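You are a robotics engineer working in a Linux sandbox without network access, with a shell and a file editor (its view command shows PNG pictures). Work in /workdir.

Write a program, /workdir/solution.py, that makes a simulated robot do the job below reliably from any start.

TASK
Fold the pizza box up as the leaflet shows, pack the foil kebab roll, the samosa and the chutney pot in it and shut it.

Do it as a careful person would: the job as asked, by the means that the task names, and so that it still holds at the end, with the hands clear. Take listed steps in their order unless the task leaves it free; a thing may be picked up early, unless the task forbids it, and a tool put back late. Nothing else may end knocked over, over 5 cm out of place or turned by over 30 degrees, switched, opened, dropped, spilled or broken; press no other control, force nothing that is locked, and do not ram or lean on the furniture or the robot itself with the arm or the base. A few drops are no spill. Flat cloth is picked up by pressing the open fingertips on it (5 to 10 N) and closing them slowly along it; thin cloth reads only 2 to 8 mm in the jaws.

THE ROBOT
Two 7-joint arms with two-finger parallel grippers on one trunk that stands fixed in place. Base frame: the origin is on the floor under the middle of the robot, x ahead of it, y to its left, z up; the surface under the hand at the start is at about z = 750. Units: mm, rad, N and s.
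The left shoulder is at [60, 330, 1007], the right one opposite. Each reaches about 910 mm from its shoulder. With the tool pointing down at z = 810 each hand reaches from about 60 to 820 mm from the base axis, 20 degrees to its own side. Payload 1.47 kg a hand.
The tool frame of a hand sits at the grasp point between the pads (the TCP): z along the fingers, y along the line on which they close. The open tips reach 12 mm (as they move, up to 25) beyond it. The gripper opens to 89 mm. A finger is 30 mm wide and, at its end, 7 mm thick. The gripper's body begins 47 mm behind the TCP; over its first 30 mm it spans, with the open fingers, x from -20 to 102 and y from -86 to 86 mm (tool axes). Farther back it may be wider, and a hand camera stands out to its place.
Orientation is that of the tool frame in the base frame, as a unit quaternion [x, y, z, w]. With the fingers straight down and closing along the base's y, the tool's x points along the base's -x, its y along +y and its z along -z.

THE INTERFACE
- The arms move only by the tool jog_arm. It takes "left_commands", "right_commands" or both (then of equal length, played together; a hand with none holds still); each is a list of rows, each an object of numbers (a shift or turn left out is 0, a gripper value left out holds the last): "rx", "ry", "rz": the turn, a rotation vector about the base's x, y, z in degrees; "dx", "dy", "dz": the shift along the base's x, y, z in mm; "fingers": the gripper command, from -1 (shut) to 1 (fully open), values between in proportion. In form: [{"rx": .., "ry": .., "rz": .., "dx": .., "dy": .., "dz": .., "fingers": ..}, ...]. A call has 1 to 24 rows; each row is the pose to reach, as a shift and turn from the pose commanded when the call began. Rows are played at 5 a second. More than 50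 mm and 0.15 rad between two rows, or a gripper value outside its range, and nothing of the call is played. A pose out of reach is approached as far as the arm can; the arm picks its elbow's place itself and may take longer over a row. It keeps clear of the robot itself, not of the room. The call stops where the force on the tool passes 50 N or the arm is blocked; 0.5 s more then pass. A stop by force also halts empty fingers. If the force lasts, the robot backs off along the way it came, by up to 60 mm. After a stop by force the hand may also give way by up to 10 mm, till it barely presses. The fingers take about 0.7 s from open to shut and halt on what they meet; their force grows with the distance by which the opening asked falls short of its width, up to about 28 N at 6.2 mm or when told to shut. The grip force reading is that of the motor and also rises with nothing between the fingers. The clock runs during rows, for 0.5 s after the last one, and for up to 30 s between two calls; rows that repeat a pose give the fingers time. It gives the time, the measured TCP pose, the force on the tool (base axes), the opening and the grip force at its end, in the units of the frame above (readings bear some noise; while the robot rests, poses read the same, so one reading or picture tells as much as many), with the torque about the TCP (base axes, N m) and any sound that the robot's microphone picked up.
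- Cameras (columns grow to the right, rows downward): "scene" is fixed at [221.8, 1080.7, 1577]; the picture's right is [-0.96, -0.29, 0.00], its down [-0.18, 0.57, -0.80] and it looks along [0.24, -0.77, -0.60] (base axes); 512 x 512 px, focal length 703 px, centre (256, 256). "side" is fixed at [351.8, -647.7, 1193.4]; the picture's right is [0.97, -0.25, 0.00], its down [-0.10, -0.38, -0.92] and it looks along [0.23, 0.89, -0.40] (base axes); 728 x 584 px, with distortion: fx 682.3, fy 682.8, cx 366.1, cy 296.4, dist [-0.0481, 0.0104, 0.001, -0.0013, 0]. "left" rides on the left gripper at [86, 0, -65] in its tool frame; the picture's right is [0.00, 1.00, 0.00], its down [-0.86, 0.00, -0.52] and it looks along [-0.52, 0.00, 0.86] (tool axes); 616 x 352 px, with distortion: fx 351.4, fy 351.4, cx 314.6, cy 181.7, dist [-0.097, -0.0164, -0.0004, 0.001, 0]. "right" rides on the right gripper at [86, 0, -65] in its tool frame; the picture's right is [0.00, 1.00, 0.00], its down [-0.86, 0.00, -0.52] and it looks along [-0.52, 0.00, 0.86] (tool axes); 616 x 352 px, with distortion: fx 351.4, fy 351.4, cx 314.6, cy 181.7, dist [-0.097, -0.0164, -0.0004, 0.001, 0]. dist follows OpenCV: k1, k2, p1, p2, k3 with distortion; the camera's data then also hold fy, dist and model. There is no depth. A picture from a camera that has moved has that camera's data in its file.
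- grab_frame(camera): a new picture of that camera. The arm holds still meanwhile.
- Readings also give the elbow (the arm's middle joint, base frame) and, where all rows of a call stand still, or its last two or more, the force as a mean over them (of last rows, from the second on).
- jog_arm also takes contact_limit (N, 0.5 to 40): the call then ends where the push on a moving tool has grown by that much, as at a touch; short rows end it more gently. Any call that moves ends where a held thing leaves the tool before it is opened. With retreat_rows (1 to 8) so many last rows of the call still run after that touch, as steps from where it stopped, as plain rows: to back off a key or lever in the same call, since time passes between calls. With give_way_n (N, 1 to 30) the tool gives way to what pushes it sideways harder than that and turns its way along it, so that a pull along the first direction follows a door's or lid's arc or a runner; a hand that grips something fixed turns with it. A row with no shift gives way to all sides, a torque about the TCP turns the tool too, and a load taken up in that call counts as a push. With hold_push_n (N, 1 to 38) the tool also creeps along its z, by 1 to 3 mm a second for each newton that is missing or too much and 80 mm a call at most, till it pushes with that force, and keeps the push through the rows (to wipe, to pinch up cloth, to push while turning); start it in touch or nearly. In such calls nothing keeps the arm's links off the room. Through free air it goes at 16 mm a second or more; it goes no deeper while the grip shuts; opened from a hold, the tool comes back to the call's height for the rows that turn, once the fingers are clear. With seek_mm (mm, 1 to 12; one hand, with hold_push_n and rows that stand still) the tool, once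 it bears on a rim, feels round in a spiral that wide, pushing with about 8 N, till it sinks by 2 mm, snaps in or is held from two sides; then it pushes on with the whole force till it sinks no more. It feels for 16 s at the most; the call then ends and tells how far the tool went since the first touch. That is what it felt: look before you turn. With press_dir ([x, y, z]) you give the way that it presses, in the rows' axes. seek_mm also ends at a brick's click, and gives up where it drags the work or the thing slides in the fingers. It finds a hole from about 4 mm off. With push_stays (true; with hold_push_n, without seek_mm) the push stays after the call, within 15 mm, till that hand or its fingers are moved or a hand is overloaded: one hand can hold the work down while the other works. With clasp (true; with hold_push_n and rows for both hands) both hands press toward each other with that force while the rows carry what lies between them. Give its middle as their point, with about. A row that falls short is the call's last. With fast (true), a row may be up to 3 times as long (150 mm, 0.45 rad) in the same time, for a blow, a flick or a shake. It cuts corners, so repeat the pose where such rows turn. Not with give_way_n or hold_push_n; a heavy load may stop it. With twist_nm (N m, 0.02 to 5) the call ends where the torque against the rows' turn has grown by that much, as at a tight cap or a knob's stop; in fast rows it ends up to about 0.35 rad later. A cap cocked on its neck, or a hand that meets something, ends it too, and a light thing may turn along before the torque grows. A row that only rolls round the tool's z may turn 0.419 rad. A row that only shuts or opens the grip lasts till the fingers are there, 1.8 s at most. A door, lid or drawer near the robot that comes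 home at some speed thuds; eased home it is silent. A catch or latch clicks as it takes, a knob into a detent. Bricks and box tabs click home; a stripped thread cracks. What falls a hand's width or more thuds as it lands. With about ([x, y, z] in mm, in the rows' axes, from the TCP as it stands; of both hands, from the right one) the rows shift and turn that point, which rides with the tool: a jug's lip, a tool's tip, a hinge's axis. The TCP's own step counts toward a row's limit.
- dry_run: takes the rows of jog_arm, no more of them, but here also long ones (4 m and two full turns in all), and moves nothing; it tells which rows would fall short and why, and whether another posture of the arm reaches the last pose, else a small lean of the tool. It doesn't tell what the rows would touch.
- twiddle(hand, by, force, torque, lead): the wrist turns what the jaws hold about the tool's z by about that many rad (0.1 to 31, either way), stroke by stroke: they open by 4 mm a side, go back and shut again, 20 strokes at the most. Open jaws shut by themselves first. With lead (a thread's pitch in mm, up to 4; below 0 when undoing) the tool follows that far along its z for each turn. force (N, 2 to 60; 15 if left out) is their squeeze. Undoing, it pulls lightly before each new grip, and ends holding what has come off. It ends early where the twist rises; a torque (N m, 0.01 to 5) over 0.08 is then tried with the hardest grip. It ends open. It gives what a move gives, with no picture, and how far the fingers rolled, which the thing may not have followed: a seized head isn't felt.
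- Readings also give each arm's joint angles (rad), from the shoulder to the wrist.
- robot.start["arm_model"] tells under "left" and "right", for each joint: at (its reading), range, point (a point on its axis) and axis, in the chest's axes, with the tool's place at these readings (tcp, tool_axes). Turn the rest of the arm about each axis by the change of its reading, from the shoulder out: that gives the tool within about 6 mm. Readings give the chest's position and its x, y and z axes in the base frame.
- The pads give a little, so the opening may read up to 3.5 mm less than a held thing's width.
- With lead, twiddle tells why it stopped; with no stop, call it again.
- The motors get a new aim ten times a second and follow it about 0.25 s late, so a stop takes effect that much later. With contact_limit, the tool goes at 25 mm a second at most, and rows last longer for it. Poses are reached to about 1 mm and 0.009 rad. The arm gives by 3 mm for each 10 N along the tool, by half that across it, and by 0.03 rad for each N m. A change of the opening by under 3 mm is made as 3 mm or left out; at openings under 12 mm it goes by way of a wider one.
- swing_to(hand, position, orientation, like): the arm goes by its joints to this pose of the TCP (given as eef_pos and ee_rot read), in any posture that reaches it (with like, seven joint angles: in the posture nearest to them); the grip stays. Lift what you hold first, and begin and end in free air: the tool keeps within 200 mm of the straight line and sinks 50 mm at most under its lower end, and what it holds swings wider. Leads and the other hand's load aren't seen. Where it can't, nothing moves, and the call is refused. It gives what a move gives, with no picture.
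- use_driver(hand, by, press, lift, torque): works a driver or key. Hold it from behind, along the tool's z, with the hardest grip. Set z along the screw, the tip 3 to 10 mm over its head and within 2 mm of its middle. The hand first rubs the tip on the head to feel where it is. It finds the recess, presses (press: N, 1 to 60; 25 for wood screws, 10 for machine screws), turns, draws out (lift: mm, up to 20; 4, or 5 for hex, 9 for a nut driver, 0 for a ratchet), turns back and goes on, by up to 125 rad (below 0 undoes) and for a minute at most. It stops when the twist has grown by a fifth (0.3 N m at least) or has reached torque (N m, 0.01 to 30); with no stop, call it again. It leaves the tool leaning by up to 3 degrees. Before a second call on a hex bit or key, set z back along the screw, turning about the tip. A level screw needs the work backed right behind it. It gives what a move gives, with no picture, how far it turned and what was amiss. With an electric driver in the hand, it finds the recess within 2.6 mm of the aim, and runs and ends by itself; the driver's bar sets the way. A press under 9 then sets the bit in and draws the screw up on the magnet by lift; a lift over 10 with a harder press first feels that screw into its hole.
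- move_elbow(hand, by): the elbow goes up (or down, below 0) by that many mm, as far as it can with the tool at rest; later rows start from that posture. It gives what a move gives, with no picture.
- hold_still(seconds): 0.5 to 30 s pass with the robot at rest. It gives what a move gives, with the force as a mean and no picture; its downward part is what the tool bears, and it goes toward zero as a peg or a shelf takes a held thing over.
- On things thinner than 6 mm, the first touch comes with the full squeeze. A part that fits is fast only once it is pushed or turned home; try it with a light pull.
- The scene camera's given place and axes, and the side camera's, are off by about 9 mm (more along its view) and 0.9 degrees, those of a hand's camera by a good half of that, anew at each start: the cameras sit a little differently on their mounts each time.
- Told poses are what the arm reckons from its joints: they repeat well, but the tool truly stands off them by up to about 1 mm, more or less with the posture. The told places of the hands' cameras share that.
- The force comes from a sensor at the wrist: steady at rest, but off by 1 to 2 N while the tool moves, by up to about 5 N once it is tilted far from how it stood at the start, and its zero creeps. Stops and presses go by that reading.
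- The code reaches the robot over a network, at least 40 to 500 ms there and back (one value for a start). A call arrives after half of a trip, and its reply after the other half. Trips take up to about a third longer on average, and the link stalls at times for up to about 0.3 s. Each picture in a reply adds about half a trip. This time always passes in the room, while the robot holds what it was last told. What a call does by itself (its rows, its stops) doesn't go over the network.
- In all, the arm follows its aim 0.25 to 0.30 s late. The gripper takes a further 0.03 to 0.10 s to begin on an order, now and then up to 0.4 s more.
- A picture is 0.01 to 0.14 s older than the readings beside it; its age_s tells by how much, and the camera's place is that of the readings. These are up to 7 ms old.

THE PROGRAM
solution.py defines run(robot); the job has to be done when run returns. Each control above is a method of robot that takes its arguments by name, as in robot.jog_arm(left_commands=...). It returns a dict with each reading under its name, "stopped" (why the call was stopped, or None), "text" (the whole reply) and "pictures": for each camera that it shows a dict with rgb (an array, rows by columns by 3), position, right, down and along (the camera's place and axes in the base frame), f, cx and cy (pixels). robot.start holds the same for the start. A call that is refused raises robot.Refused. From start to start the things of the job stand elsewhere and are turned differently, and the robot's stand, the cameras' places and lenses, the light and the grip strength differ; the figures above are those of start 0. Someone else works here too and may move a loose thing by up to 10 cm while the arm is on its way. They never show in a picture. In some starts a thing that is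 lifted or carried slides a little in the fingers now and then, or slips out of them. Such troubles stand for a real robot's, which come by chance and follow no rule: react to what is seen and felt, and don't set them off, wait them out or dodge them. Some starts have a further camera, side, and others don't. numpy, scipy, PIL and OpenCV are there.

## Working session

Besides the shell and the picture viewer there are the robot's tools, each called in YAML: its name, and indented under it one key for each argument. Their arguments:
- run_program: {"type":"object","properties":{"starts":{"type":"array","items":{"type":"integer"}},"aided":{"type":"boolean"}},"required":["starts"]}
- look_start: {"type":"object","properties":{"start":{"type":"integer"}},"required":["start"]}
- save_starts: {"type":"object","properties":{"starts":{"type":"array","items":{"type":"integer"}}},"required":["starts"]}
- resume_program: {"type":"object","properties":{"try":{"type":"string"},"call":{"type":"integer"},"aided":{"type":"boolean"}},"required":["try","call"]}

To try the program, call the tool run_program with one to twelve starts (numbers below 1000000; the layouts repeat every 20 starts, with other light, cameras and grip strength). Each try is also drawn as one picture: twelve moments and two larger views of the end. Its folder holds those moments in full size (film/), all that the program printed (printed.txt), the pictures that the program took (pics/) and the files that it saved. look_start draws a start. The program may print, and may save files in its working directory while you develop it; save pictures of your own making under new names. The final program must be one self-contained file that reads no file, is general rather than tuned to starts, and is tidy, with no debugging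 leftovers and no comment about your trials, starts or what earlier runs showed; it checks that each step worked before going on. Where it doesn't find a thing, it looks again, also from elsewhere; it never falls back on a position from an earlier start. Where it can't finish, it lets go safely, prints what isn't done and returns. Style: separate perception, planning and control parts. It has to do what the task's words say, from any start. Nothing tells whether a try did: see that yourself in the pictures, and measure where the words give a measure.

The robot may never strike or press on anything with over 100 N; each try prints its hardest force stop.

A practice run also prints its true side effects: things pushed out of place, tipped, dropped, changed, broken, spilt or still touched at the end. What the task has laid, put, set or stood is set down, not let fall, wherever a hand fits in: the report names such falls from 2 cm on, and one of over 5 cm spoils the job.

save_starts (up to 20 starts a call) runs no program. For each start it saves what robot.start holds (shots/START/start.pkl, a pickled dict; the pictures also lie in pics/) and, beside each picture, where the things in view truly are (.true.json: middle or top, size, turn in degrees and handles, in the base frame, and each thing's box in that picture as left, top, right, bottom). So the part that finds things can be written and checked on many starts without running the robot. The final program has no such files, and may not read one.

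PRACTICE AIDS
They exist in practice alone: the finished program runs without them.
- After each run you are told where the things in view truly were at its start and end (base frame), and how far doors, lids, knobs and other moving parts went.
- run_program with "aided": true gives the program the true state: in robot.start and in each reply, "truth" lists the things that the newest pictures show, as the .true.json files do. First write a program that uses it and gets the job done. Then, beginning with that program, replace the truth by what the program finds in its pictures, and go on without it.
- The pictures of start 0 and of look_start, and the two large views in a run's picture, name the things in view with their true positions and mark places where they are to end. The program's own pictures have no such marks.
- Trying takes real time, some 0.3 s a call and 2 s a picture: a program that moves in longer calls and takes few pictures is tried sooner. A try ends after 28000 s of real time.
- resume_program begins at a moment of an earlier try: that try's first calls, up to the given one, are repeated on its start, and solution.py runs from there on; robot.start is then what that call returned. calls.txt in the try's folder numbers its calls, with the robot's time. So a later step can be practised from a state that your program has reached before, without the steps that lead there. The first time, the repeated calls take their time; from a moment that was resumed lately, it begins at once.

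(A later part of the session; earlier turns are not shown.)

```bash
cd /workdir && cat src/60_job.py; cat dev_tail.py build.py dev_load.py t6.py
```

```text
# ======================================================================================
# The job
# ======================================================================================

class Job:
    """The leaflet's steps, the packing and the shutting. A step that fails is tried anew."""

    TRIES = 4

    def __init__(self, robot):
        self.rig = Rig(robot)
        self.watch = Watch(self.rig)
        self.packed = []

    @property
    def box(self):
        return self.watch.box

    @property
    def planner(self):
        return Planner(self.rig.arms, self.watch.table)

    def steps(self):
        return [("find the blank and the foods", self.watch.survey),
                ("fold the left side up", partial(self.fold_flap, SIDES[0], None)),
                ("fold the right side up", partial(self.fold_flap, SIDES[1], "tray")),
                *((f"fold the {end} ears in", partial(self.fold_ears, end)) for end in END_PINS),
                ("stand the front wall up and roll it over", self.roll_front),
                *((f"fold the lid's {fold.name} up", partial(self.fold_flap, fold, "lid")) for fold in LID_FLAPS),
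                ("raise the lid", self.raise_lid),
                *((f"pack the {kind.name}", partial(self.pack, kind)) for kind in KINDS),
                ("shut the lid", self.shut_lid)]

    def carry_out(self):
        steps = self.steps()
        while steps and self.attempt(*steps[0]):
            steps.pop(0)
        self.withdraw()
        print("Not done: " + "; ".join(title for title, _ in steps) if steps else "The box is packed and shut.")

    def attempt(self, title, step):
        for count in range(self.TRIES):
            try:
                if count and self.watch.table:
                    self.withdraw()
                    self.watch.find_again()
                step()
                return True
            except Setback as setback:
                print(f"Setback in the step '{title}': {setback}")
        return False

    def withdraw(self):
        """Let go of whatever is held or pressed, and take both hands clear."""
        self.rig.laden = False
        for hand in HANDS:
            for action in (self.rig.unpin, self.rig.let_go, partial(self.rig.rise, height=self.rig.CLEAR)):
                with suppress(Setback):
                    action(hand)
        for hand in (*HANDS, "left"):
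            with suppress(Setback):
                self.rig.park(hand)

    def settle_box(self, stage):
        """Slide the box by its left wall to where the stage can be worked."""
        rig, hand = self.rig, wall_spot().hand
        for _ in range(3):
            goal = self.planner.place(self.box, stage_spots(stage))
            if goal is self.box:
                return
            rig.bring({hand: wall_spot(HOVER).pose(self.box)})
            self.watch.follow(self.watch.views(hand))
            rig.set_gap(hand, 36)
            rig.lower(hand, wall_spot().pose(self.box))
            rig.grip_card(hand)
            rig.move(hand, *(wall_spot().pose(place) for place in self.planner.route(self.box, goal)), step=15)
            self.watch.box = replace(goal, folds=self.box.folds)
            rig.set_gap(hand, 30)
            rig.move(hand, wall_spot(HOVER).pose(self.box))
            rig.set_gap(hand, 0)
            self.watch.follow(self.watch.views(hand))
            if self.box.apart(goal) < 12:
                return
        raise Setback("the box would not go to its place")

    def pin_down(self, pin, force, lookout, brace=(0, 0, 0)):
        """Pin the card with one hand, and take a look at it with the other."""
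        rig = self.rig
        rig.bring({spot.hand: spot.at_height(HOVER).pose(self.box) for spot in (lookout, pin)})
        if self.watch.follow(self.watch.views(lookout.hand)) > 40:
            raise Setback("the box has been moved")
        rig.lower(pin.hand, pin.at_height(CARD + 3).pose(self.box))
        rig.pin(pin.hand, force, self.box.axes @ brace)
        if self.watch.follow(self.watch.views(lookout.hand)) > 15:
            raise Setback("the box has been moved")

    def fold_flap(self, fold, stage):
        if self.box.fold(fold.name) > fold.rest - 14:
            return
        if stage:
            self.settle_box(stage)
        length = fold.panel.length
        lookout = fold.spot(length + 6, HOVER)
        self.pin_down(fold.pin, 30, lookout, fold.brace * fold.panel.outward)
        finger = Finger(self.rig, self.box, fold.spot(0))
        finger.lower((length + 6, 0, 6))
        ears = [name for name, panel in PANELS.items() if panel.parent == fold.name]
        self.watch.expect({fold.name: self.box.fold(fold.name)})
        if self.box.fold(fold.name) < 12:
            crease = finger.prise(length, length, (11, 22, 33))
        else:
            crease = np.zeros(3)
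            finger.go((length + 6, 0, 1.5), (length - 4, 0, 1.5), step=4)
        finger.push_over(crease, length, fold.over)
        self.watch.expect({fold.name: fold.rest, **dict.fromkeys(ears, -35)})
        self.rig.shift(finger.hand, 40 * UP)
        self.rig.move(finger.hand, lookout.pose(self.box))
        self.rig.unpin(fold.pin.hand)
        self.watch.follow(self.watch.views(finger.hand), doubt=[fold.name, *ears])
        if self.box.fold(fold.name) < fold.rest - 14:
            raise Setback(f"the {fold.name} did not stay up")

    def fold_ears(self, end):
        rig, pin = self.rig, END_PINS[end]
        sides = [side for side in ("right", "left") if self.box.fold(f"{side} {end} ear") < 70]
        if not sides:
            return
        self.settle_box("tray")
        lookouts = [ear_spot(side, end, 0).at_height(HOVER) for side in sides]
        self.pin_down(pin, 16, lookouts[0])
        for side, lookout in zip(sides, lookouts):
            name, hand = f"{side} {end} ear", lookout.hand
            if lookout is not lookouts[0]:
                rig.move(hand, lookout.pose(self.box))
                self.watch.follow(self.watch.views(hand))

            def poses(*angles, clear=0):
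                return [ear_spot(side, end, angle, clear).pose(self.box) for angle in angles]

            first = min(self.box.fold(name), 0) - 18
            rig.lower(hand, *poses(first, clear=8))
            rig.move(hand, *poses(*np.linspace(first, 158, 15)), step=14)
            rig.wait(2.5)
            rig.move(hand, *poses(140, 120, 105), step=8)
            rig.move(hand, *poses(90, 72), step=3)
            rig.rise(hand, TABLE + 110)
            rig.move(hand, lookout.pose(self.box))
            self.watch.expect({name: 86})
            self.watch.follow(self.watch.views(hand), doubt=[name])
            if self.box.fold(name) < 70:
                raise Setback(f"the {name} did not stay in")
        rig.unpin(pin.hand)

    def roll_front(self):
        rig = self.rig
        self.settle_box("tray")
        self.pin_down(FRONT.pin, 28, FRONT.spot(FRONT_LENGTH + 6))
        finger = Finger(rig, self.box, FRONT.spot(0))
        finger.lower((FRONT_LENGTH + 6, 0, 6))
        self.watch.expect({name: self.box.fold(name) for name in ("front wall", "wall top", "inner wall")})
        crease = finger.prise(FRONT_LENGTH, 57.5, (10, 20, 30, 37, 43))
        finger.stand_front_up(crease)
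        x, y, _ = self.box.at(-Y * (crease[0] + 0.8))
        roller = WallRoller(rig, replace(self.box, x=x, y=y), finger.zero)
        roller.roll()
        roller.latch()
        height = roller.press_home()
        rig.move(finger.hand, FRONT.spot(40, HOVER).pose(self.box))
        rig.unpin(FRONT.pin.hand)
        tray = {name: 90 for name in PANELS if name.endswith(("side", "ear", "front wall", "wall top", "inner wall"))}
        self.watch.expect({name: 90 for name in tray if "wall" in name})
        self.watch.follow(self.watch.views(finger.hand), doubt=["front wall", "wall top"])
        if self.box.fold("front wall") < 80 or not 50 < height < 60:
            raise Setback("the inner wall's tabs did not take")
        self.watch.lock({**tray, "left back ear": 86, "right back ear": 86})

    def raise_lid(self):
        """Break the back wall's crease in by swinging the lid up by a wing."""
        rig, hand = self.rig, wing_spot(0).hand
        if self.box.fold("back wall") > 15:
            return
        self.settle_box("lid")
        self.pin_down(LID_PIN, 20, wing_spot(0, 16, 55))

        def poses(*angles, out=0, off=0):
            return [wing_spot(angle, out, off).pose(self.box) for angle in angles]

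        rig.move(hand, *poses(0, out=16, off=55), gap=55)
        rig.move(hand, *poses(0, out=16), step=15, contact_limit=7)
        rig.move(hand, *poses(0), step=4, gap=20)
        rig.grip_card(hand)
        self.watch.expect({"back wall": 26, "lid": -1})
        rig.move(hand, *poses(*np.linspace(4, 76, 17)), step=14)
        rig.wait(2.5)
        rig.move(hand, *poses(*range(70, 29, -5)), step=12)
        rig.set_gap(hand, 14)
        rig.move(hand, *poses(30, out=16), step=4, gap=55)
        rig.move(hand, *poses(30, out=16, off=55), step=15)
        rig.unpin(LID_PIN.hand)
        rig.rise(hand, TABLE + 280, gap=0)
        self.watch.follow(self.watch.views(hand), doubt=["back wall"])
        if self.box.fold("back wall") < 15:
            raise Setback("the lid did not stay up")

    def pack(self, kind):
        rig, watch = self.rig, self.watch
        if not self.packed:
            self.settle_box("shut")
        if kind.name not in watch.foods:
            raise Setback(f"the {kind.name} was not found")
        take, put = self.close_in(kind)
        handler = FoodHandler(rig, take.hand, kind)
        handler.pick(take)
        handler.set_down(take, put)
        food = watch.spot_food(kind, put.hand, put.point, 45)
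        if food is None:
            raise Setback(f"the {kind.name} is not in the box")
        watch.foods[kind.name] = food
        self.packed.append(kind)

    def close_in(self, kind):
        """Bring an open hand over a food, looking from afar and then from near, and plan its transfer."""
        rig, watch = self.rig, self.watch
        others = [food for food in watch.foods.values() if food.kind is not kind]
        gap = kind.width + 20
        take, put = self.planner.transfer(watch.foods[kind.name], self.box, others)
        low = False
        for _ in range(8):
            if low:
                rig.move(take.hand, take.pose(gap, back=55), gap=gap)
            else:
                rig.bring({take.hand: take.pose(gap, lift=FOOD_HOVER - 55, back=55)})
            food = watch.spot_food(kind, take.hand, take.point, 25 if low else 125)
            if food is None and not low:
                break
            if food is None:
                low = False
                continue
            watch.foods[kind.name] = food
            before = take
            take, put = self.planner.transfer(food, self.box, others, like=take)
            steady = take.hand == before.hand and norm(turn_between(take.axes, before.axes)) < 0.3
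            if low and steady and norm(take.point - before.point) < 8:
                return take, put
            low = steady and norm(take.point - before.point) < 40
        raise Setback(f"the {kind.name} was lost from sight")

    def shut_lid(self):
        rig = self.rig
        if self.box.fold("lid") < 60:
            self.settle_box("shut")
            self.swing_lid_over()
        lookout = Spot("left", (0, -45, HOVER + 40), 0)
        rig.bring({lookout.hand: lookout.pose(self.box)})
        self.watch.follow(self.watch.views(lookout.hand), doubt=["lid"])
        if self.box.fold("lid") < 60:
            raise Setback("the lid sprang open")
        finger = Finger(rig, self.box, lookout.at_height(0))
        finger.go((0, 0, 130))
        finger.zero = rig.force(finger.hand)
        for height in (110, 95, 85, 75, 68, 62, 58, 55, 53, 51):
            finger.go((0, 0, height), step=6)
            if finger.force[2] > 10:
                break
        rig.wait(2.5)
        finger.go((0, 0, 65), step=3)
        rig.move(finger.hand, Spot("left", (110, 0, HOVER), 0).pose(self.box))
        self.watch.expect({"lid": 90})
        self.watch.follow(self.watch.views(finger.hand), doubt=["lid"])
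        if self.box.fold("lid") < 86:
            raise Setback("the lid does not stay shut")

    def swing_lid_over(self):
        """Clasp the wings upright between two fingers and carry the lid over until they are inside."""
        rig = self.rig

        def paths(*places):
            return {hand: [clasp_spot(hand, *place).pose(self.box) for place in places] for hand in HANDS}

        def start():
            return self.box.fold("back wall"), self.box.fold("lid")

        rig.bring({hand: poses[0] for hand, poses in paths((*start(), 128, 140)).items()})
        if self.watch.follow(self.watch.views(*HANDS)) > 40:
            raise Setback("the box has been moved")
        rig.move_both(paths((*start(), 128, 60), (*start(), 128)), 15, contact_limit=7)
        zero = {hand: rig.force(hand) for hand in HANDS}
        rig.move_both(paths((*start(), 100)), 8)
        rig.move_both(paths((*start(), 85.5)), 4)
        for folds in SHUTTING:
            if any((rig.force(hand) - zero[hand]) @ self.box.axes[:, 0] * SIDE[hand] < 1 for hand in HANDS):
                raise Setback("a wing slipped from the fingers")
            rig.move_both(paths((*folds, 85.5)), 15)
        self.watch.lock({"back wall": 90, "left wing": 88, "right wing": 88, "flap": 100})
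        self.watch.expect({"lid": 74})
        rig.move_both(paths((*SHUTTING[-1], 96)), 3)
        rig.move_both(paths((*SHUTTING[-1], 105, 40)))


def run(robot):
    Job(robot).carry_out()


# ---- development tail: logging against the truth ----
import pickle, time, traceback, zlib, base64
np.set_printoptions(precision=1, suppress=True, linewidth=200)
DEV = dict(calls=0, truth={}, shots=[], step='', log=open('log.txt', 'w'))
SHORT = {'left side': 'ls', 'right side': 'rs', 'left front ear': 'lfe', 'right front ear': 'rfe', 'left back ear': 'lbe', 'right back ear': 'rbe',
         'front wall': 'fw', 'wall top': 'wt', 'inner wall': 'iw', 'back wall': 'bw', 'lid': 'l', 'flap': 'lf', 'left wing': 'llw', 'right wing': 'rlw'}
def tname(n): return 'pizza box ' + {'flap': 'lid flap', 'left wing': 'left lid wing', 'right wing': 'right lid wing'}.get(n, n)
def log(*a): print(*a, file=DEV['log'], flush=True)
def tfolds(): return {n: DEV['truth'][tname(n)].get('now') for n in SHORT if tname(n) in DEV['truth']}
def tstate():
    b = DEV['truth'].get('pizza box', {})
    return f"[{b.get('centre')} {b.get('yaw')} " + ' '.join(f"{SHORT[n]}={v:.0f}" for n, v in tfolds().items() if v is not None and abs(v) > .5) + ']'
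_call = Rig.call
def call(self, control, **a):
    DEV['calls'] += 1
    try: r = _call(self, control, **a)
    except Setback as e:
        log('  #', DEV['calls'], 'REFUSED', str(e)[:200]); raise
    t = r.get('truth')
    if t: DEV['truth'].update({x['name']: x for x in (t['things'] if isinstance(t, dict) else t)})
    if control != 'grab_frame':
        hs = [h for h in HANDS if h + '_commands' in a or a.get('hand') == h]
        extra = [l for l in r['text'].split('\n') if not l.startswith(('left_', 'right_', 'chest', 't:', 'left joints', 'right joints'))]
        log('  #', DEV['calls'], round(r['t'], 1), control[:4], *[f"{h[0]} {vec(*r[h+'_eef_pos'])} F{vec(*r[h+'_ft_force'])} g{r[h+'_finger_gap']}/{r[h+'_gripper_force']}" for h in hs], tstate(), *[e[:150] for e in extra])
    return r
Rig.call = call
_shot = Watch.shot
def shot(self, hand, picture=None):
    s = _shot(self, hand, picture); pic = {**s[1], 'rgb': cv2.imencode('.webp', s[1]['rgb'], [cv2.IMWRITE_WEBP_QUALITY, 101])[1]}
    DEV['shots'].append(dict(n=DEV['calls'], step=DEV['step'], shot=(s[0], pic, *s[2:]), box=(self.box.x, self.box.y, self.box.yaw, dict(self.box.folds)), loose=list(self.loose), truth=dict(DEV['truth'])))
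    return s
Watch.shot = shot
_fit = fit_box
def fit_box(views, box, *a, **k):
    b, q = _fit(views, box, *a, **k); t = DEV['truth'].get('pizza box'); tf = tfolds()
    err = f"err {b.x-t['centre'][0]:.1f} {b.y-t['centre'][1]:.1f} {b.yaw-t['yaw']:.1f}" if t else f'{b.x:.1f} {b.y:.1f} {b.yaw:.1f}'
    log(f"FIT {len(DEV['shots'])-1} q={q:.2f} {err}", *[f"{SHORT[n]}={b.fold(n):.0f}/{tf.get(n)}" for n in (a[0] if a else ())])
    return b, q
_food = find_food
def find_food(kind, views, *a):
    f = _food(kind, views, *a); t = DEV['truth'].get(kind.name)
    log(f"FOOD {len(DEV['shots'])-1} {kind.name} s={f.score:.2f} {f.centre[:2]} {f.yaw:.0f}", t and (t['centre'], t['yaw'], t['tilt']))
    if t and OPT.get('true_food'):
        yaw = t['yaw'] + 90 * (kind.name == 'samosa')
        return Food(kind, vec(*t['centre'][:2], TABLE) - (kind.name == 'samosa') * 6.3 * turn(UP, yaw)[:, 1], yaw)
    return f
def state(job):
    w = job.watch; t = w.table
    return dict(cams={h: (c.white, c.offset) for h, c in w.cameras.items()}, box=(w.box.x, w.box.y, w.box.yaw, w.box.folds), loose=w.loose,
                foods={n: (f.centre, f.yaw) for n, f in w.foods.items()}, packed=[k.name for k in job.packed], aim=job.rig.aim,
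                table=t and (t.edge, np.uint8(t.to_clutter == 0), np.uint8(t.to_things == 0)), arm=DEV['arm'], calls=DEV['calls'])
def restore(job, s):
    w = job.watch; K = {k.name: k for k in KINDS}
    w.cameras = {h: Camera(*c) for h, c in s['cams'].items()}; w.box = Box(*s['box']); w.loose = s['loose']
    w.foods = {n: Food(K[n], *f) for n, f in s['foods'].items()}; job.packed = [K[n] for n in s['packed']]; job.rig.aim = s['aim']
    t = w.table = Table.__new__(Table); t.chart = Chart((150, -600), (950, 800), 2.5); t.edge = s['table'][0]; DEV['calls'] = s['calls']
    t.to_clutter, t.to_things = (np.float32(ndimage.distance_transform_edt(m == 0) * 2.5) for m in s['table'][1:])
_attempt = Job.attempt
def attempt(self, title, step):
    DEV['step'] = title; DEV.setdefault('states', {})[title] = pickle.dumps(state(self))
    log('STEP', title, 'call', DEV['calls'], 'cpu', round(time.process_time()))
    def logged():
        try: step()
        except Setback as e:
            log('SETBACK', e, 'line', [f.lineno for f in traceback.extract_tb(e.__traceback__)], [f.name for f in traceback.extract_tb(e.__traceback__)]); raise
    ok = _attempt(self, title, logged); log('DONE' if ok else 'FAILED', title, tstate()); return ok
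Job.attempt = attempt
def run(robot):
    s = OPT.get('state') and pickle.loads(zlib.decompress(base64.b64decode(OPT['state'])))
    if s: robot.start.update(s['arm'])
    DEV['arm'] = {k: robot.start[k] for k in ('arm_model', 'chest position')}
    job = Job(robot); Job.TRIES = OPT.get('tries', Job.TRIES); steps = job.steps()
    if s: restore(job, s)
    job.steps = lambda: [steps[i] for i in OPT.get('steps', range(len(steps)))]
    if OPT.get('nosettle'): job.settle_box = lambda stage: None
    try: job.carry_out()
    finally: pickle.dump(dict(shots=DEV['shots'], states=DEV.get('states'), cams=state(job)['cams']), open('dev.pkl', 'wb'))
"""build.py final | build.py [key=value ...]  (steps=range(..), tries=, true_food=1, resume=RUN:stepindex)"""
import glob,sys,pickle,zlib,base64
src=''.join(open(f).read() for f in sorted(glob.glob('/workdir/src/*.py')))
if sys.argv[1:]!=['final']:
    opt={}
    for a in sys.argv[1:]:
        k,v=a.split('=',1)
        if k=='resume':
            r,i=v.split(':'); st=pickle.load(open(glob.glob(f'/workdir/runs/{r}*/dev.pkl')[0],'rb'))['states']
            t=[k for k in st if i in k][0]; opt['state']=base64.b64encode(zlib.compress(st[t])).decode(); print(t,'call',pickle.loads(st[t])['calls'])
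        else:
            opt[k]=eval(v); opt[k]=list(opt[k]) if isinstance(opt[k],range) else opt[k]
    src+=f'\nOPT = {opt!r}\n'+open('/workdir/dev_tail.py').read()
compile(src,'solution.py','exec'); open('/workdir/solution.py','w').write(src); print(src.count('\n'),'lines')
import glob,pickle,numpy as np
np.set_printoptions(precision=2,suppress=True,linewidth=170)
for f in sorted(glob.glob('/workdir/src/*.py')): exec(compile(open(f).read(),f,'exec'))
START=pickle.load(open('/workdir/shots/0/start.pkl','rb'))
ARMS={h:Arm(h,START) for h in HANDS}
import cv2
def overlay(v,box,scale=1):
    im=np.clip(np.exp(v.light)[...,None]*np.dstack([np.exp(-v.colour[...,0]/2-v.colour[...,1]/6),np.exp(v.colour[...,1]/3),np.exp(v.colour[...,0]/2-v.colour[...,1]/6)])*1.25,0,255)
    im=(im*(0.6+0.4*v.seen[...,None])).astype(np.uint8); im[...,0]=np.where(v.seen<.5,np.minimum(255,im[...,0].astype(int)+60),im[...,0])
    im=cv2.resize(im,None,fx=scale,fy=scale,interpolation=cv2.INTER_CUBIC)
    if box is not None:
        e=v.edges(box,3); fr=box.frames(); m=e.misses(v,fr)
        A,S=(np.array(p)[e.panel] for p in zip(*fr.values())); px=v.project(np.einsum('nij,nj->ni',A,e.flat)+S)
        for p,f,d in zip(px,e.found,m): cv2.circle(im,tuple(np.int32(((p+.5)*scale-.5)*8)),8,(0,200,0) if f and abs(d)<1.5 else (0,0,255),-1,cv2.LINE_AA,3)
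    return im
def grid(ims,cols,path):
    h,w=max(i.shape[0] for i in ims),max(i.shape[1] for i in ims)
    ims=[cv2.copyMakeBorder(i if i.ndim==3 else cv2.cvtColor(i,cv2.COLOR_GRAY2BGR),0,h-i.shape[0],0,w-i.shape[1],0) for i in ims]; ims+= [ims[0]*0]*(-len(ims)%cols)
    cv2.imwrite(path,np.vstack([np.hstack(ims[k:k+cols]) for k in range(0,len(ims),cols)]))
def survey_views(i,run='052'):
    L=pickle.load(open(f'/workdir/runs/{run}_start{i}/log.pkl','rb'))
    cams={h:Camera(white_of([s['pic'] for s in L if s['hand']==h])) for h in HANDS}
    return cams,[View(s['pic'],cams[s['hand']],s['reading'][s['hand']+'_finger_gap'],ARMS[OTHER[s['hand']]].spheres(vec(*s['reading'][OTHER[s['hand']]+'_joint angles']))) for s in L]
def true_box(T):
    """least squares pose from the truth's panel middles"""
    t=T['pizza box']; b=Box(*t['centre'][:2],t['yaw'])
    return b
def load(run):
    D=pickle.load(open(glob.glob(f'/workdir/runs/{run}/dev.pkl')[0],'rb'))
    for s in D['shots']: s['shot'][1]['rgb']=cv2.imdecode(s['shot'][1]['rgb'],1)
    cams={h:Camera(*c) for h,c in D['cams'].items()}
    return D['shots'],cams
def mkview(s,cams): h,p,g,a=s['shot']; return View(p,cams[h],g,a)
from dev_load import *
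ims=[]
def crinkle(chart,view,h):
    light=chart.of(view,view.light,h); g=cv2.GaussianBlur(light,(0,0),1/chart.cell)
    gx,gy=np.gradient(g,chart.cell); B=lambda a:cv2.GaussianBlur(a,(0,0),4/chart.cell)
    a,b,c=B(gx*gx),B(gy*gy),B(gx*gy)
    return np.sqrt(np.maximum((a+b)/2-np.hypot((a-b)/2,c),0))
for run in ('053_start5','053_start14','053_start18'):
    S,cams=load(run); V=[mkview(s,cams) for s in S[:8]]; ch=Chart((560,-330),(900,330),1.5)
    for v in V[4:5]+V[5:6]+V[7:8]:
        m=ch.of(v,cv2.erode(v.seen,np.ones((9,9))),24)
        ims.append(np.vstack([np.uint8(np.clip(np.exp(ch.of(v,v.light,24))*1.2*m,0,255))[::-1,::-1][:170],np.uint8(np.clip(crinkle(ch,v,24)*m*8000,0,255))[::-1,::-1][:170]]))
grid(ims,3,'v/a.png')
```

```bash
cd /workdir && python3 build.py tries=1 true_food=1
```

```text
1822 lines
```

run_program:
  starts: [0,1,5,14]
  aided: true

```text
start 0: the program ran to its end; ended at 82 s after 36 calls; force stops 1, the hardest at 50 N; side effects: none; picture: runs/054_start0/film.png
truly, at the start (base frame, mm): pizza box middle [503.0, 51.0, 751.0], turned 15.0 degrees; foil kebab roll middle [725.0, 146.0, 764.0], turned -95.0 degrees; pizza box inside top [503.0, 52.0, 753.0], turned 15.0 degrees; samosa middle [682.0, 258.0, 764.0], turned 103.0 degrees; chutney pot middle [718.0, -86.0, 764.0], turned -30.0 degrees; toothpick holder middle [429.0, -161.0, 764.0], turned -46.0 degrees; holder cap middle [405.0, -184.0, 764.0], turned -49.0 degrees; pizza box left front ear middle [421.0, -98.0, 751.0], turned to -0.0 degrees (shut 90.0, open 0.0); pizza box inner wall middle [551.0, -126.0, 751.0], turned to -0.0 degrees (shut 90.0, open 0.0); pizza box wall top middle [543.0, -97.0, 751.0], turned to -0.0 degrees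 (shut 90.0, open 0.0); pizza box front wall middle [535.0, -68.0, 751.0], turned to -0.0 degrees (shut 90.0, open 0.0); curry plate middle [446.0, -317.0, 764.0], turned -50.0 degrees; peach saucer middle [595.0, -195.0, 761.0], turned -90.0 degrees; jug lid middle [632.0, -402.0, 970.0], turned 28.0 degrees; pizza box left side middle [389.0, 20.0, 751.0], turned to 0.0 degrees (shut 90.0, open 0.0); pizza box left lid wing middle [336.0, 259.0, 751.0], turned to 0.0 degrees (shut 90.0, open 0.0)
truly, at the end (base frame, mm): pizza box middle [507.0, 53.0, 751.0], turned 16.0 degrees; foil kebab roll middle [725.0, 146.0, 764.0], turned -95.0 degrees; pizza box inside top [506.0, 54.0, 753.0], turned 16.0 degrees; samosa middle [682.0, 258.0, 764.0], turned 103.0 degrees; chutney pot middle [718.0, -86.0, 764.0], turned -30.0 degrees; holder cap middle [405.0, -184.0, 764.0], turned -49.0 degrees; pizza box left lid wing middle [337.0, 259.0, 752.0], turned to -0.0 degrees (shut 90.0, open 0.0); jug lid middle [632.0, -402.0, 970.0], turned 28.0 degrees; curry plate middle [446.0, -317.0, 764.0], turned -50.0 degrees; pizza box lid flap middle [412.0, 394.0, 752.0], turned to 0.0 degrees (shut 90.0, open 0.0); toothpick holder middle [429.0, -161.0, 764.0], turned -46.0 degrees; pizza box lid middle [442.0, 285.0, 752.0], turned to -0.1 degrees (shut 90.0, open 0.0); pizza box left back ear middle [360.0, 139.0, 752.0], turned to 0.0 degrees (shut 90.0, open 0.0); pizza box left front ear middle [426.0, -97.0, 752.0], turned to -0.0 degrees (shut 90.0, open 0.0); water jug middle [610.0, -414.0, 859.0], turned 28.0 degrees; pizza box back wall middle [474.0, 171.0, 752.0], turned to 0.1 degrees (shut 90.0, open 0.0)
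truly, parts that move: pizza box left front ear turns from 90 (shut) to 0 (open) degrees: -0 at the start, -0 to -0 on the way, -0 at the end; pizza box inner wall turns from 90 (shut) to 0 (open) degrees: -0 at the start, -0 to -0 on the way, -0 at the end; pizza box wall top turns from 90 (shut) to 0 (open) degrees: -0 at the start, -0 to -0 on the way, -0 at the end; pizza box front wall turns from 90 (shut) to 0 (open) degrees: -0 at the start, -0 to 0.4 on the way, 0.4 at the end; pizza box left side turns from 90 (shut) to 0 (open) degrees: 0 at the start, 0 to 9.4 on the way, 0 at the end; pizza box left lid wing turns from 90 (shut) to 0 (open) degrees: 0 at the start, 0 to 0 on the way, -0 at the end; pizza box left back ear turns from 90 (shut) to 0 (open) degrees: 0 at the start, 0 to 0 on the way, 0 at the end; pizza box lid turns from 90 (shut) to 0 (open) degrees: 0 at the start, -0.1 to 0 on the way, -0.1 at the end
Setback in the step 'fold the left side up': stopped in row 3 (left hand): the force on the tool passed its limit at 50 N (the readings are from after the stop); the commanded pose is now the measured one
Not done: fold the left side up; fold the right side up; fold the back ears in; fold the front ears in; stand the front wall up and roll it over; fold the lid's right wing up; fold the lid's flap up; fold the lid's left wing up; raise the lid; pack the foil kebab roll; pack the samosa; pack the chutney pot; shut the lid

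start 1: the program ran to its end; ended at 75 s after 36 calls; force stops 1, the hardest at 50 N; side effects: none; picture: runs/054_start1/film.png
truly, at the start (base frame, mm): pizza box middle [376.0, 47.0, 751.0], turned 10.0 degrees; foil kebab roll middle [610.0, -5.0, 764.0], turned -96.0 degrees; pizza box inside top [376.0, 48.0, 753.0], turned 10.0 degrees; samosa middle [550.0, 303.0, 764.0], turned 11.0 degrees; chutney pot middle [626.0, -111.0, 764.0], turned -73.0 degrees; pizza box right lid wing middle [438.0, 307.0, 751.0], turned to 0.0 degrees (shut 90.0, open 0.0); pizza box right back ear middle [470.0, 189.0, 751.0], turned to 0.0 degrees (shut 90.0, open 0.0); pizza box wall top middle [403.0, -104.0, 751.0], turned to -0.0 degrees (shut 90.0, open 0.0); pizza box front wall middle [398.0, -74.0, 751.0], turned to -0.0 degrees (shut 90.0, open 0.0); pizza box inner wall middle [409.0, -133.0, 751.0], turned to -0.0 degrees (shut 90.0, open 0.0); pizza box lid middle [332.0, 284.0, 751.0], turned to 0.0 degrees (shut 90.0, open 0.0); pizza box right front ear middle [514.0, -53.0, 751.0], turned to -0.0 degrees (shut 90.0, open 0.0); tumbler middle [580.0, 445.0, 796.0], turned -90.0 degrees; pizza box back wall middle [354.0, 168.0, 751.0], turned to 0.0 degrees (shut 90.0, open 0.0); pizza box right side middle [492.0, 68.0, 751.0], turned to 0.0 degrees (shut 90.0, open 0.0); peach saucer middle [495.0, -245.0, 761.0], turned -90.0 degrees
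truly, at the end (base frame, mm): pizza box middle [381.0, 49.0, 751.0], turned 11.0 degrees; foil kebab roll middle [610.0, -5.0, 764.0], turned -96.0 degrees; pizza box inside top [381.0, 51.0, 753.0], turned 11.0 degrees; samosa middle [550.0, 303.0, 764.0], turned 11.0 degrees; chutney pot middle [626.0, -111.0, 764.0], turned -73.0 degrees; jug lid middle [532.0, -452.0, 970.0], turned 28.0 degrees; holder cap middle [304.0, -234.0, 764.0], turned -49.0 degrees; toothpick holder middle [329.0, -211.0, 764.0], turned -46.0 degrees; pizza box lid middle [335.0, 286.0, 752.0], turned to -0.1 degrees (shut 90.0, open 0.0); curry plate middle [346.0, -367.0, 764.0], turned -50.0 degrees; pizza box lid flap middle [314.0, 397.0, 752.0], turned to 0.0 degrees (shut 90.0, open 0.0); pizza box right lid wing middle [441.0, 310.0, 752.0], turned to 0.2 degrees (shut 90.0, open 0.0); pizza box left lid wing middle [229.0, 269.0, 752.0], turned to -0.0 degrees (shut 90.0, open 0.0); water jug middle [510.0, -464.0, 859.0], turned 28.0 degrees; peach saucer middle [495.0, -245.0, 761.0], turned -90.0 degrees; pizza box back wall middle [358.0, 170.0, 752.0], turned to 0.1 degrees (shut 90.0, open 0.0)
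truly, parts that move: pizza box right lid wing turns from 90 (shut) to 0 (open) degrees: 0 at the start, 0 to 0.2 on the way, 0.2 at the end; pizza box right back ear turns from 90 (shut) to 0 (open) degrees: 0 at the start, 0 to 0.2 on the way, 0.2 at the end; pizza box wall top turns from 90 (shut) to 0 (open) degrees: -0 at the start, -0 to -0 on the way, 0 at the end; pizza box front wall turns from 90 (shut) to 0 (open) degrees: -0 at the start, -0 to 0.2 on the way, 0.2 at the end; pizza box inner wall turns from 90 (shut) to 0 (open) degrees: -0 at the start, -0 to -0 on the way, 0 at the end; pizza box lid turns from 90 (shut) to 0 (open) degrees: 0 at the start, -0.1 to 0 on the way, -0.1 at the end; pizza box right front ear turns from 90 (shut) to 0 (open) degrees: -0 at the start, -0 to 0.3 on the way, 0.3 at the end; pizza box back wall turns from 90 (shut) to 0 (open) degrees: 0 at the start, 0 to 0.1 on the way, 0.1 at the end
Setback in the step 'fold the left side up': stopped in row 3 (left hand): the force on the tool passed its limit at 50 N (the readings are from after the stop); the commanded pose is now the measured one
Not done: fold the left side up; fold the right side up; fold the back ears in; fold the front ears in; stand the front wall up and roll it over; fold the lid's right wing up; fold the lid's flap up; fold the lid's left wing up; raise the lid; pack the foil kebab roll; pack the samosa; pack the chutney pot; shut the lid

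start 5: the program ran to its end; ended at 434 s after 218 calls; force stops 0; side effects: none; picture: runs/054_start5/film.png
truly, at the start (base frame, mm): pizza box middle [582.0, 154.0, 751.0], turned 32.0 degrees; foil kebab roll middle [801.0, 7.0, 764.0], turned -83.0 degrees; pizza box inside top [581.0, 155.0, 753.0], turned 32.0 degrees; samosa middle [788.0, 146.0, 764.0], turned 152.0 degrees; chutney pot middle [665.0, -122.0, 764.0], turned -65.0 degrees; jug lid middle [682.0, -452.0, 970.0], turned 28.0 degrees; peach saucer middle [645.0, -245.0, 761.0], turned -90.0 degrees; toothpick holder middle [479.0, -211.0, 764.0], turned -46.0 degrees; holder cap middle [454.0, -234.0, 764.0], turned -49.0 degrees; water jug middle [660.0, -464.0, 859.0], turned 28.0 degrees; curry plate middle [496.0, -367.0, 764.0], turned -50.0 degrees; pizza box left back ear middle [416.0, 194.0, 751.0], turned to 0.0 degrees (shut 90.0, open 0.0); pizza box left lid wing middle [359.0, 303.0, 751.0], turned to 0.0 degrees (shut 90.0, open 0.0); pizza box back wall middle [516.0, 258.0, 751.0], turned to 0.0 degrees (shut 90.0, open 0.0); pizza box left side middle [482.0, 91.0, 751.0], turned to 0.0 degrees (shut 90.0, open 0.0); pizza box lid middle [452.0, 358.0, 751.0], turned to 0.0 degrees (shut 90.0, open 0.0)
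truly, at the end (base frame, mm): pizza box middle [505.0, 145.0, 751.0], turned 0.0 degrees; foil kebab roll middle [801.0, 7.0, 764.0], turned -83.0 degrees; pizza box inside top [505.0, 147.0, 753.0], turned 0.0 degrees; samosa middle [788.0, 146.0, 764.0], turned 152.0 degrees; chutney pot middle [665.0, -122.0, 764.0], turned -65.0 degrees; pizza box left back ear middle [412.0, 268.0, 778.0], turned to 3.9 degrees (shut 90.0, open 0.0); holder cap middle [454.0, -234.0, 764.0], turned -49.0 degrees; pizza box left lid wing middle [398.0, 390.0, 752.0], turned to 0.2 degrees (shut 90.0, open 0.0); toothpick holder middle [479.0, -211.0, 764.0], turned -46.0 degrees; pizza box left side middle [410.0, 145.0, 778.0], turned to 82.4 degrees (shut 90.0, open 0.0); curry plate middle [496.0, -367.0, 764.0], turned -50.0 degrees; pizza box lid middle [505.0, 386.0, 752.0], turned to -0.0 degrees (shut 90.0, open 0.0); pizza box back wall middle [505.0, 268.0, 752.0], turned to 0.0 degrees (shut 90.0, open 0.0); pizza box right back ear middle [569.0, 238.0, 780.0], turned to 90.4 degrees (shut 90.0, open 0.0); jug lid middle [682.0, -452.0, 970.0], turned 28.0 degrees; pizza box lid flap middle [506.0, 500.0, 752.0], turned to 0.0 degrees (shut 90.0, open 0.0)
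truly, parts that move: pizza box left back ear turns from 90 (shut) to 0 (open) degrees: 0 at the start, -73 to 21.9 on the way, 3.9 at the end; pizza box left lid wing turns from 90 (shut) to 0 (open) degrees: 0 at the start, 0 to 0.3 on the way, 0.2 at the end; pizza box back wall turns from 90 (shut) to 0 (open) degrees: 0 at the start, -1.9 to 0.8 on the way, 0 at the end; pizza box left side turns from 90 (shut) to 0 (open) degrees: 0 at the start, 0 to 159.4 on the way, 82.4 at the end; pizza box lid turns from 90 (shut) to 0 (open) degrees: 0 at the start, -0.1 to 1.5 on the way, -0 at the end; pizza box left front ear turns from 90 (shut) to 0 (open) degrees: -0 at the start, -73.1 to 29.1 on the way, 4.6 at the end; pizza box inner wall turns from 90 (shut) to 0 (open) degrees: -0 at the start, -0 to 41.3 on the way, 18.1 at the end; pizza box lid flap turns from 90 (shut) to 0 (open) degrees: 0 at the start, 0 to 0 on the way, 0 at the end
Setback in the step 'stand the front wall up and roll it over': the front wall did not come up with the finger
Not done: stand the front wall up and roll it over; fold the lid's right wing up; fold the lid's flap up; fold the lid's left wing up; raise the lid; pack the foil kebab roll; pack the samosa; pack the chutney pot; shut the lid

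start 14: the program ran to its end; ended at 70 s after 33 calls; force stops 1, the hardest at 50 N; side effects: none; picture: runs/054_start14/film.png
truly, at the start (base frame, mm): pizza box middle [439.0, -134.0, 751.0], turned 19.0 degrees; foil kebab roll middle [678.0, -57.0, 764.0], turned -90.0 degrees; pizza box inside top [438.0, -133.0, 753.0], turned 19.0 degrees; samosa middle [635.0, 132.0, 764.0], turned 44.0 degrees; chutney pot middle [671.0, -293.0, 764.0], turned 99.0 degrees; pizza box right back ear middle [511.0, 20.0, 751.0], turned to 0.0 degrees (shut 90.0, open 0.0); pizza box right lid wing middle [461.0, 132.0, 751.0], turned to 0.0 degrees (shut 90.0, open 0.0); pizza box back wall middle [399.0, -18.0, 751.0], turned to -0.0 degrees (shut 90.0, open 0.0); pizza box lid middle [360.0, 94.0, 751.0], turned to 0.0 degrees (shut 90.0, open 0.0); pizza box right side middle [551.0, -96.0, 751.0], turned to -0.0 degrees (shut 90.0, open 0.0); pizza box lid flap middle [323.0, 201.0, 751.0], turned to 0.0 degrees (shut 90.0, open 0.0); pizza box left lid wing middle [257.0, 62.0, 751.0], turned to 0.0 degrees (shut 90.0, open 0.0); pizza box left back ear middle [287.0, -57.0, 751.0], turned to 0.0 degrees (shut 90.0, open 0.0); pizza box left front ear middle [367.0, -288.0, 751.0], turned to -0.0 degrees (shut 90.0, open 0.0); toothpick holder middle [379.0, -361.0, 764.0], turned -46.0 degrees; pizza box front wall middle [479.0, -251.0, 751.0], turned to -0.0 degrees (shut 90.0, open 0.0)
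truly, at the end (base frame, mm): pizza box middle [439.0, -134.0, 751.0], turned 19.0 degrees; foil kebab roll middle [678.0, -57.0, 764.0], turned -90.0 degrees; pizza box inside top [438.0, -132.0, 753.0], turned 19.0 degrees; samosa middle [635.0, 132.0, 764.0], turned 44.0 degrees; chutney pot middle [671.0, -293.0, 764.0], turned 99.0 degrees; pizza box left front ear middle [367.0, -288.0, 752.0], turned to 0.0 degrees (shut 90.0, open 0.0); toothpick holder middle [379.0, -361.0, 764.0], turned -46.0 degrees; holder cap middle [354.0, -384.0, 764.0], turned -49.0 degrees; pizza box left side middle [327.0, -172.0, 752.0], turned to 0.0 degrees (shut 90.0, open 0.0); pizza box lid flap middle [323.0, 202.0, 751.0], turned to -0.0 degrees (shut 90.0, open 0.0); pizza box front wall middle [479.0, -250.0, 752.0], turned to 0.0 degrees (shut 90.0, open 0.0); pizza box wall top middle [489.0, -278.0, 752.0], turned to -0.0 degrees (shut 90.0, open 0.0); pizza box inner wall middle [498.0, -306.0, 752.0], turned to -0.0 degrees (shut 90.0, open 0.0); pizza box left back ear middle [287.0, -56.0, 752.0], turned to 0.0 degrees (shut 90.0, open 0.0); pizza box right lid wing middle [461.0, 133.0, 752.0], turned to 0.0 degrees (shut 90.0, open 0.0); pizza box lid middle [360.0, 94.0, 751.0], turned to 0.0 degrees (shut 90.0, open 0.0)
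truly, parts that move: pizza box right back ear turns from 90 (shut) to 0 (open) degrees: 0 at the start, 0 to 0.1 on the way, 0.1 at the end; pizza box right lid wing turns from 90 (shut) to 0 (open) degrees: 0 at the start, 0 to 0 on the way, 0 at the end; pizza box back wall turns from 90 (shut) to 0 (open) degrees: -0 at the start, -0 to -0 on the way, -0 at the end; pizza box lid turns from 90 (shut) to 0 (open) degrees: 0 at the start, 0 to 0 on the way, 0 at the end; pizza box right side turns from 90 (shut) to 0 (open) degrees: -0 at the start, -0 to 0.1 on the way, 0.1 at the end; pizza box lid flap turns from 90 (shut) to 0 (open) degrees: 0 at the start, 0 to 0 on the way, -0 at the end; pizza box left lid wing turns from 90 (shut) to 0 (open) degrees: 0 at the start, 0 to 0 on the way, -0 at the end; pizza box left back ear turns from 90 (shut) to 0 (open) degrees: 0 at the start, 0 to 0 on the way, 0 at the end
Setback in the step 'fold the left side up': stopped in row 3 (right hand): the force on the tool passed its limit at 50 N (the readings are from after the stop); the commanded pose is now the measured one
Not done: fold the left side up; fold the right side up; fold the back ears in; fold the front ears in; stand the front wall up and roll it over; fold the lid's right wing up; fold the lid's flap up; fold the lid's left wing up; raise the lid; pack the foil kebab roll; pack the samosa; pack the chutney pot; shut the lid
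```

```bash
cd /workdir && for s in 0 1 14; do echo == $s; grep -n -A40 'STEP fold the left' runs/054_start$s/log.txt | cut -c1-230 | sed -n 10,27p; done
```

```text
== 0
23-FIT 9 q=0.76 err 0.7 -1.3 0.0
24-  # 25 57.3 jog_ r [346.2   2.4 870.2] F[-0.2 -0.1  0.1] g0.0/23.0 [[503.0, 51.0, 751.0] 15.0 ]
25-  # 26 61.8 jog_ r [346.1   2.2 780.6] F[-0.3  0.   0. ] g0.0/22.7 [[503.0, 51.0, 751.0] 15.0 ]
26-  # 27 63.4 jog_ r [345.6   2.3 774.5] F[-1.5 -0.9  3.3] g0.0/22.1 [[503.0, 51.0, 751.0] 15.0 ]
27-  # 28 64.9 jog_ r [351.2   4.1 774.3] F[-7.3 -2.8  6.3] g0.0/22.3 [[503.0, 51.0, 751.0] 15.0 ]
28-  # 29 66.2 jog_ r [351.5   4.1 774.5] F[-14.4  -3.9   4.5] g0.0/22.6 [[503.0, 51.0, 751.0] 15.0 ]
29-  # 30 67.2 jog_ r [351.7   4.2 774.6] F[-16.6  -4.9   4. ] g0.0/22.2 [[503.0, 51.0, 751.0] 15.0 ]
30-  # 31 68.9 jog_ r [352.8   4.2 783.5] F[-15.6  -3.6  -0.9] g0.0/22.2 [[503.0, 51.0, 751.0] 15.0 ls=9]
31-  # 32 70.3 jog_ r [356.3   5.  787.4] F[ 0.2  0.2 -0.1] g0.0/22.2 [[507.0, 53.0, 751.0] 16.0 ] stops so far: 1, the hardest at 50 N stopped in row 3 (left hand): the force on the tool passed its limit at 50 N (the readings are
32-SETBACK stopped in row 3 (left hand): the force on the tool passed its limit at 50 N (the readings are from after the stop); the commanded pose is now the measured one line [1808, 1550, 1277, 1236, 1048, 1045, 1022] ['logged', 
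33-FAILED fold the left side up [[507.0, 53.0, 751.0] 16.0 ]
34-  # 33 71.9 jog_ l [520.4  59.3 938.8] F[-0.6  0.5  0.4] g0.0/22.6 [[507.0, 53.0, 751.0] 16.0 ] stops so far: 1, the hardest at 50 N
35-  # 34 74.3 jog_ r [354.2   4.4 939.4] F[-0.2  0.1  0. ] g0.0/22.5 [[507.0, 53.0, 751.0] 16.0 ] stops so far: 1, the hardest at 50 N
36-  # 35 76.6 swin l [ 329.7  329.6 1079.9] F[ 0.1 -0.1  0.4] g0.0/22.9 [[507.0, 53.0, 751.0] 16.0 ] stops so far: 1, the hardest at 50 N
37-  # 36 81.9 swin r [ 330.4 -270.1 1080. ] F[-0.1  0.2 -0.2] g0.0/23.3 [[507.0, 53.0, 751.0] 16.0 ] stops so far: 1, the hardest at 50 N
== 1
23-FIT 9 q=0.95 err 1.9 0.6 0.4
24-  # 25 52.5 jog_ r [216.5  12.8 871.1] F[0.2 0.5 0.3] g0.0/16.8 [[376.0, 47.0, 751.0] 10.0 ]
25-  # 26 56.9 jog_ r [215.9  12.4 779.9] F[ 0.  -0.1 -0.4] g0.0/16.4 [[376.0, 47.0, 751.0] 10.0 ]
26-  # 27 58.4 jog_ r [216.5  12.3 773.3] F[0.  0.1 0.1] g0.0/16.3 [[376.0, 47.0, 751.0] 10.0 ]
27-  # 28 59.3 jog_ r [216.2  12.3 771.5] F[0.1 0.1 0.1] g0.0/16.1 [[376.0, 47.0, 751.0] 10.0 ]
28-  # 29 60.7 jog_ r [220.3  13.  771.9] F[-9.9 -2.1  4.2] g0.0/19.2 [[376.0, 47.0, 751.0] 10.0 ]
29-  # 30 61.8 jog_ r [220.6  13.1 772. ] F[-15.4  -2.4   2.4] g0.0/19.0 [[376.0, 47.0, 751.0] 10.0 ]
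30-  # 31 63.3 jog_ r [223.2  12.7 780.7] F[-15.7  -2.5  -1.3] g0.0/19.2 [[377.0, 47.0, 751.0] 11.0 ls=9]
31-  # 32 64.5 jog_ r [225.5  13.3 783.2] F[0.2 0.2 0.3] g0.0/16.1 [[381.0, 49.0, 751.0] 11.0 ] stops so far: 1, the hardest at 50 N stopped in row 3 (left hand): the force on the tool passed its limit at 50 N (the readings are fr
32-SETBACK stopped in row 3 (left hand): the force on the tool passed its limit at 50 N (the readings are from after the stop); the commanded pose is now the measured one line [1808, 1550, 1277, 1236, 1048, 1045, 1022] ['logged', 
33-FAILED fold the left side up [[381.0, 49.0, 751.0] 11.0 ]
34-  # 33 66.0 jog_ l [397.1  55.7 938.6] F[ 0.3  0.5 -0.2] g0.0/18.4 [[381.0, 49.0, 751.0] 11.0 ] stops so far: 1, the hardest at 50 N
35-  # 34 67.5 jog_ r [224.1  12.8 940. ] F[ 0.3 -0.4 -0.9] g0.0/16.3 [[381.0, 49.0, 751.0] 11.0 ] stops so far: 1, the hardest at 50 N
36-  # 35 69.6 swin l [ 330.   329.5 1080.6] F[0.  0.2 0.2] g0.0/18.2 [[381.0, 49.0, 751.0] 11.0 ] stops so far: 1, the hardest at 50 N
37-  # 36 74.5 swin r [ 329.8 -270.1 1080.2] F[ 0.1 -0.1  0.2] g0.0/16.1 [[381.0, 49.0, 751.0] 11.0 ] stops so far: 1, the hardest at 50 N
== 14
23-FIT 9 q=0.87 err 0.5 0.2 0.0
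24-  # 25 52.5 jog_ r [ 283.8 -192.   870.6] F[0.3 0.6 0.5] g0.0/22.7 [[439.0, -134.0, 751.0] 19.0 ]
25-  # 26 56.9 jog_ r [ 284.4 -192.3  780.6] F[-0.1  0.   0. ] g0.0/22.5 [[439.0, -134.0, 751.0] 19.0 ]
26-  # 27 58.6 jog_ r [ 283.8 -192.5  774. ] F[ 0.1  0.  -0.2] g0.0/22.4 [[439.0, -134.0, 751.0] 19.0 ]
27-  # 28 59.6 jog_ r [ 284.2 -192.2  773.9] F[-2.1 -1.6  5.8] g0.0/23.3 [[439.0, -134.0, 751.0] 19.0 ]
28-  # 29 60.9 jog_ r [ 289.5 -190.6  774.1] F[-0.9 -0.6  2.1] g0.0/22.0 [[439.0, -134.0, 751.0] 19.0 ] stops so far: 1, the hardest at 50 N stopped in row 3 (right hand): the force on the tool passed its limit at 50 N (the readin
29-SETBACK stopped in row 3 (right hand): the force on the tool passed its limit at 50 N (the readings are from after the stop); the commanded pose is now the measured one line [1808, 1550, 1259, 1236, 1048, 1045, 1022] ['logged',
30-FAILED fold the left side up [[439.0, -134.0, 751.0] 19.0 ]
31-  # 30 62.5 jog_ l [ 454.6 -123.1  939.4] F[0.1 0.  0.1] g0.0/22.9 [[439.0, -134.0, 751.0] 19.0 ] stops so far: 1, the hardest at 50 N
32-  # 31 64.6 jog_ r [ 289.9 -190.2  940.2] F[ 0.   0.  -0.6] g0.0/22.7 [[439.0, -134.0, 751.0] 19.0 ] stops so far: 1, the hardest at 50 N
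33-  # 32 67.5 swin l [ 329.6  330.4 1079.6] F[-0.1  0.1  0.5] g0.0/22.7 [[439.0, -134.0, 751.0] 19.0 ] stops so far: 1, the hardest at 50 N
34-  # 33 70.3 swin r [ 330.  -270.7 1080.5] F[-0.1  0.  -0.5] g0.0/23.2 [[439.0, -134.0, 751.0] 19.0 ] stops so far: 1, the hardest at 50 N
```

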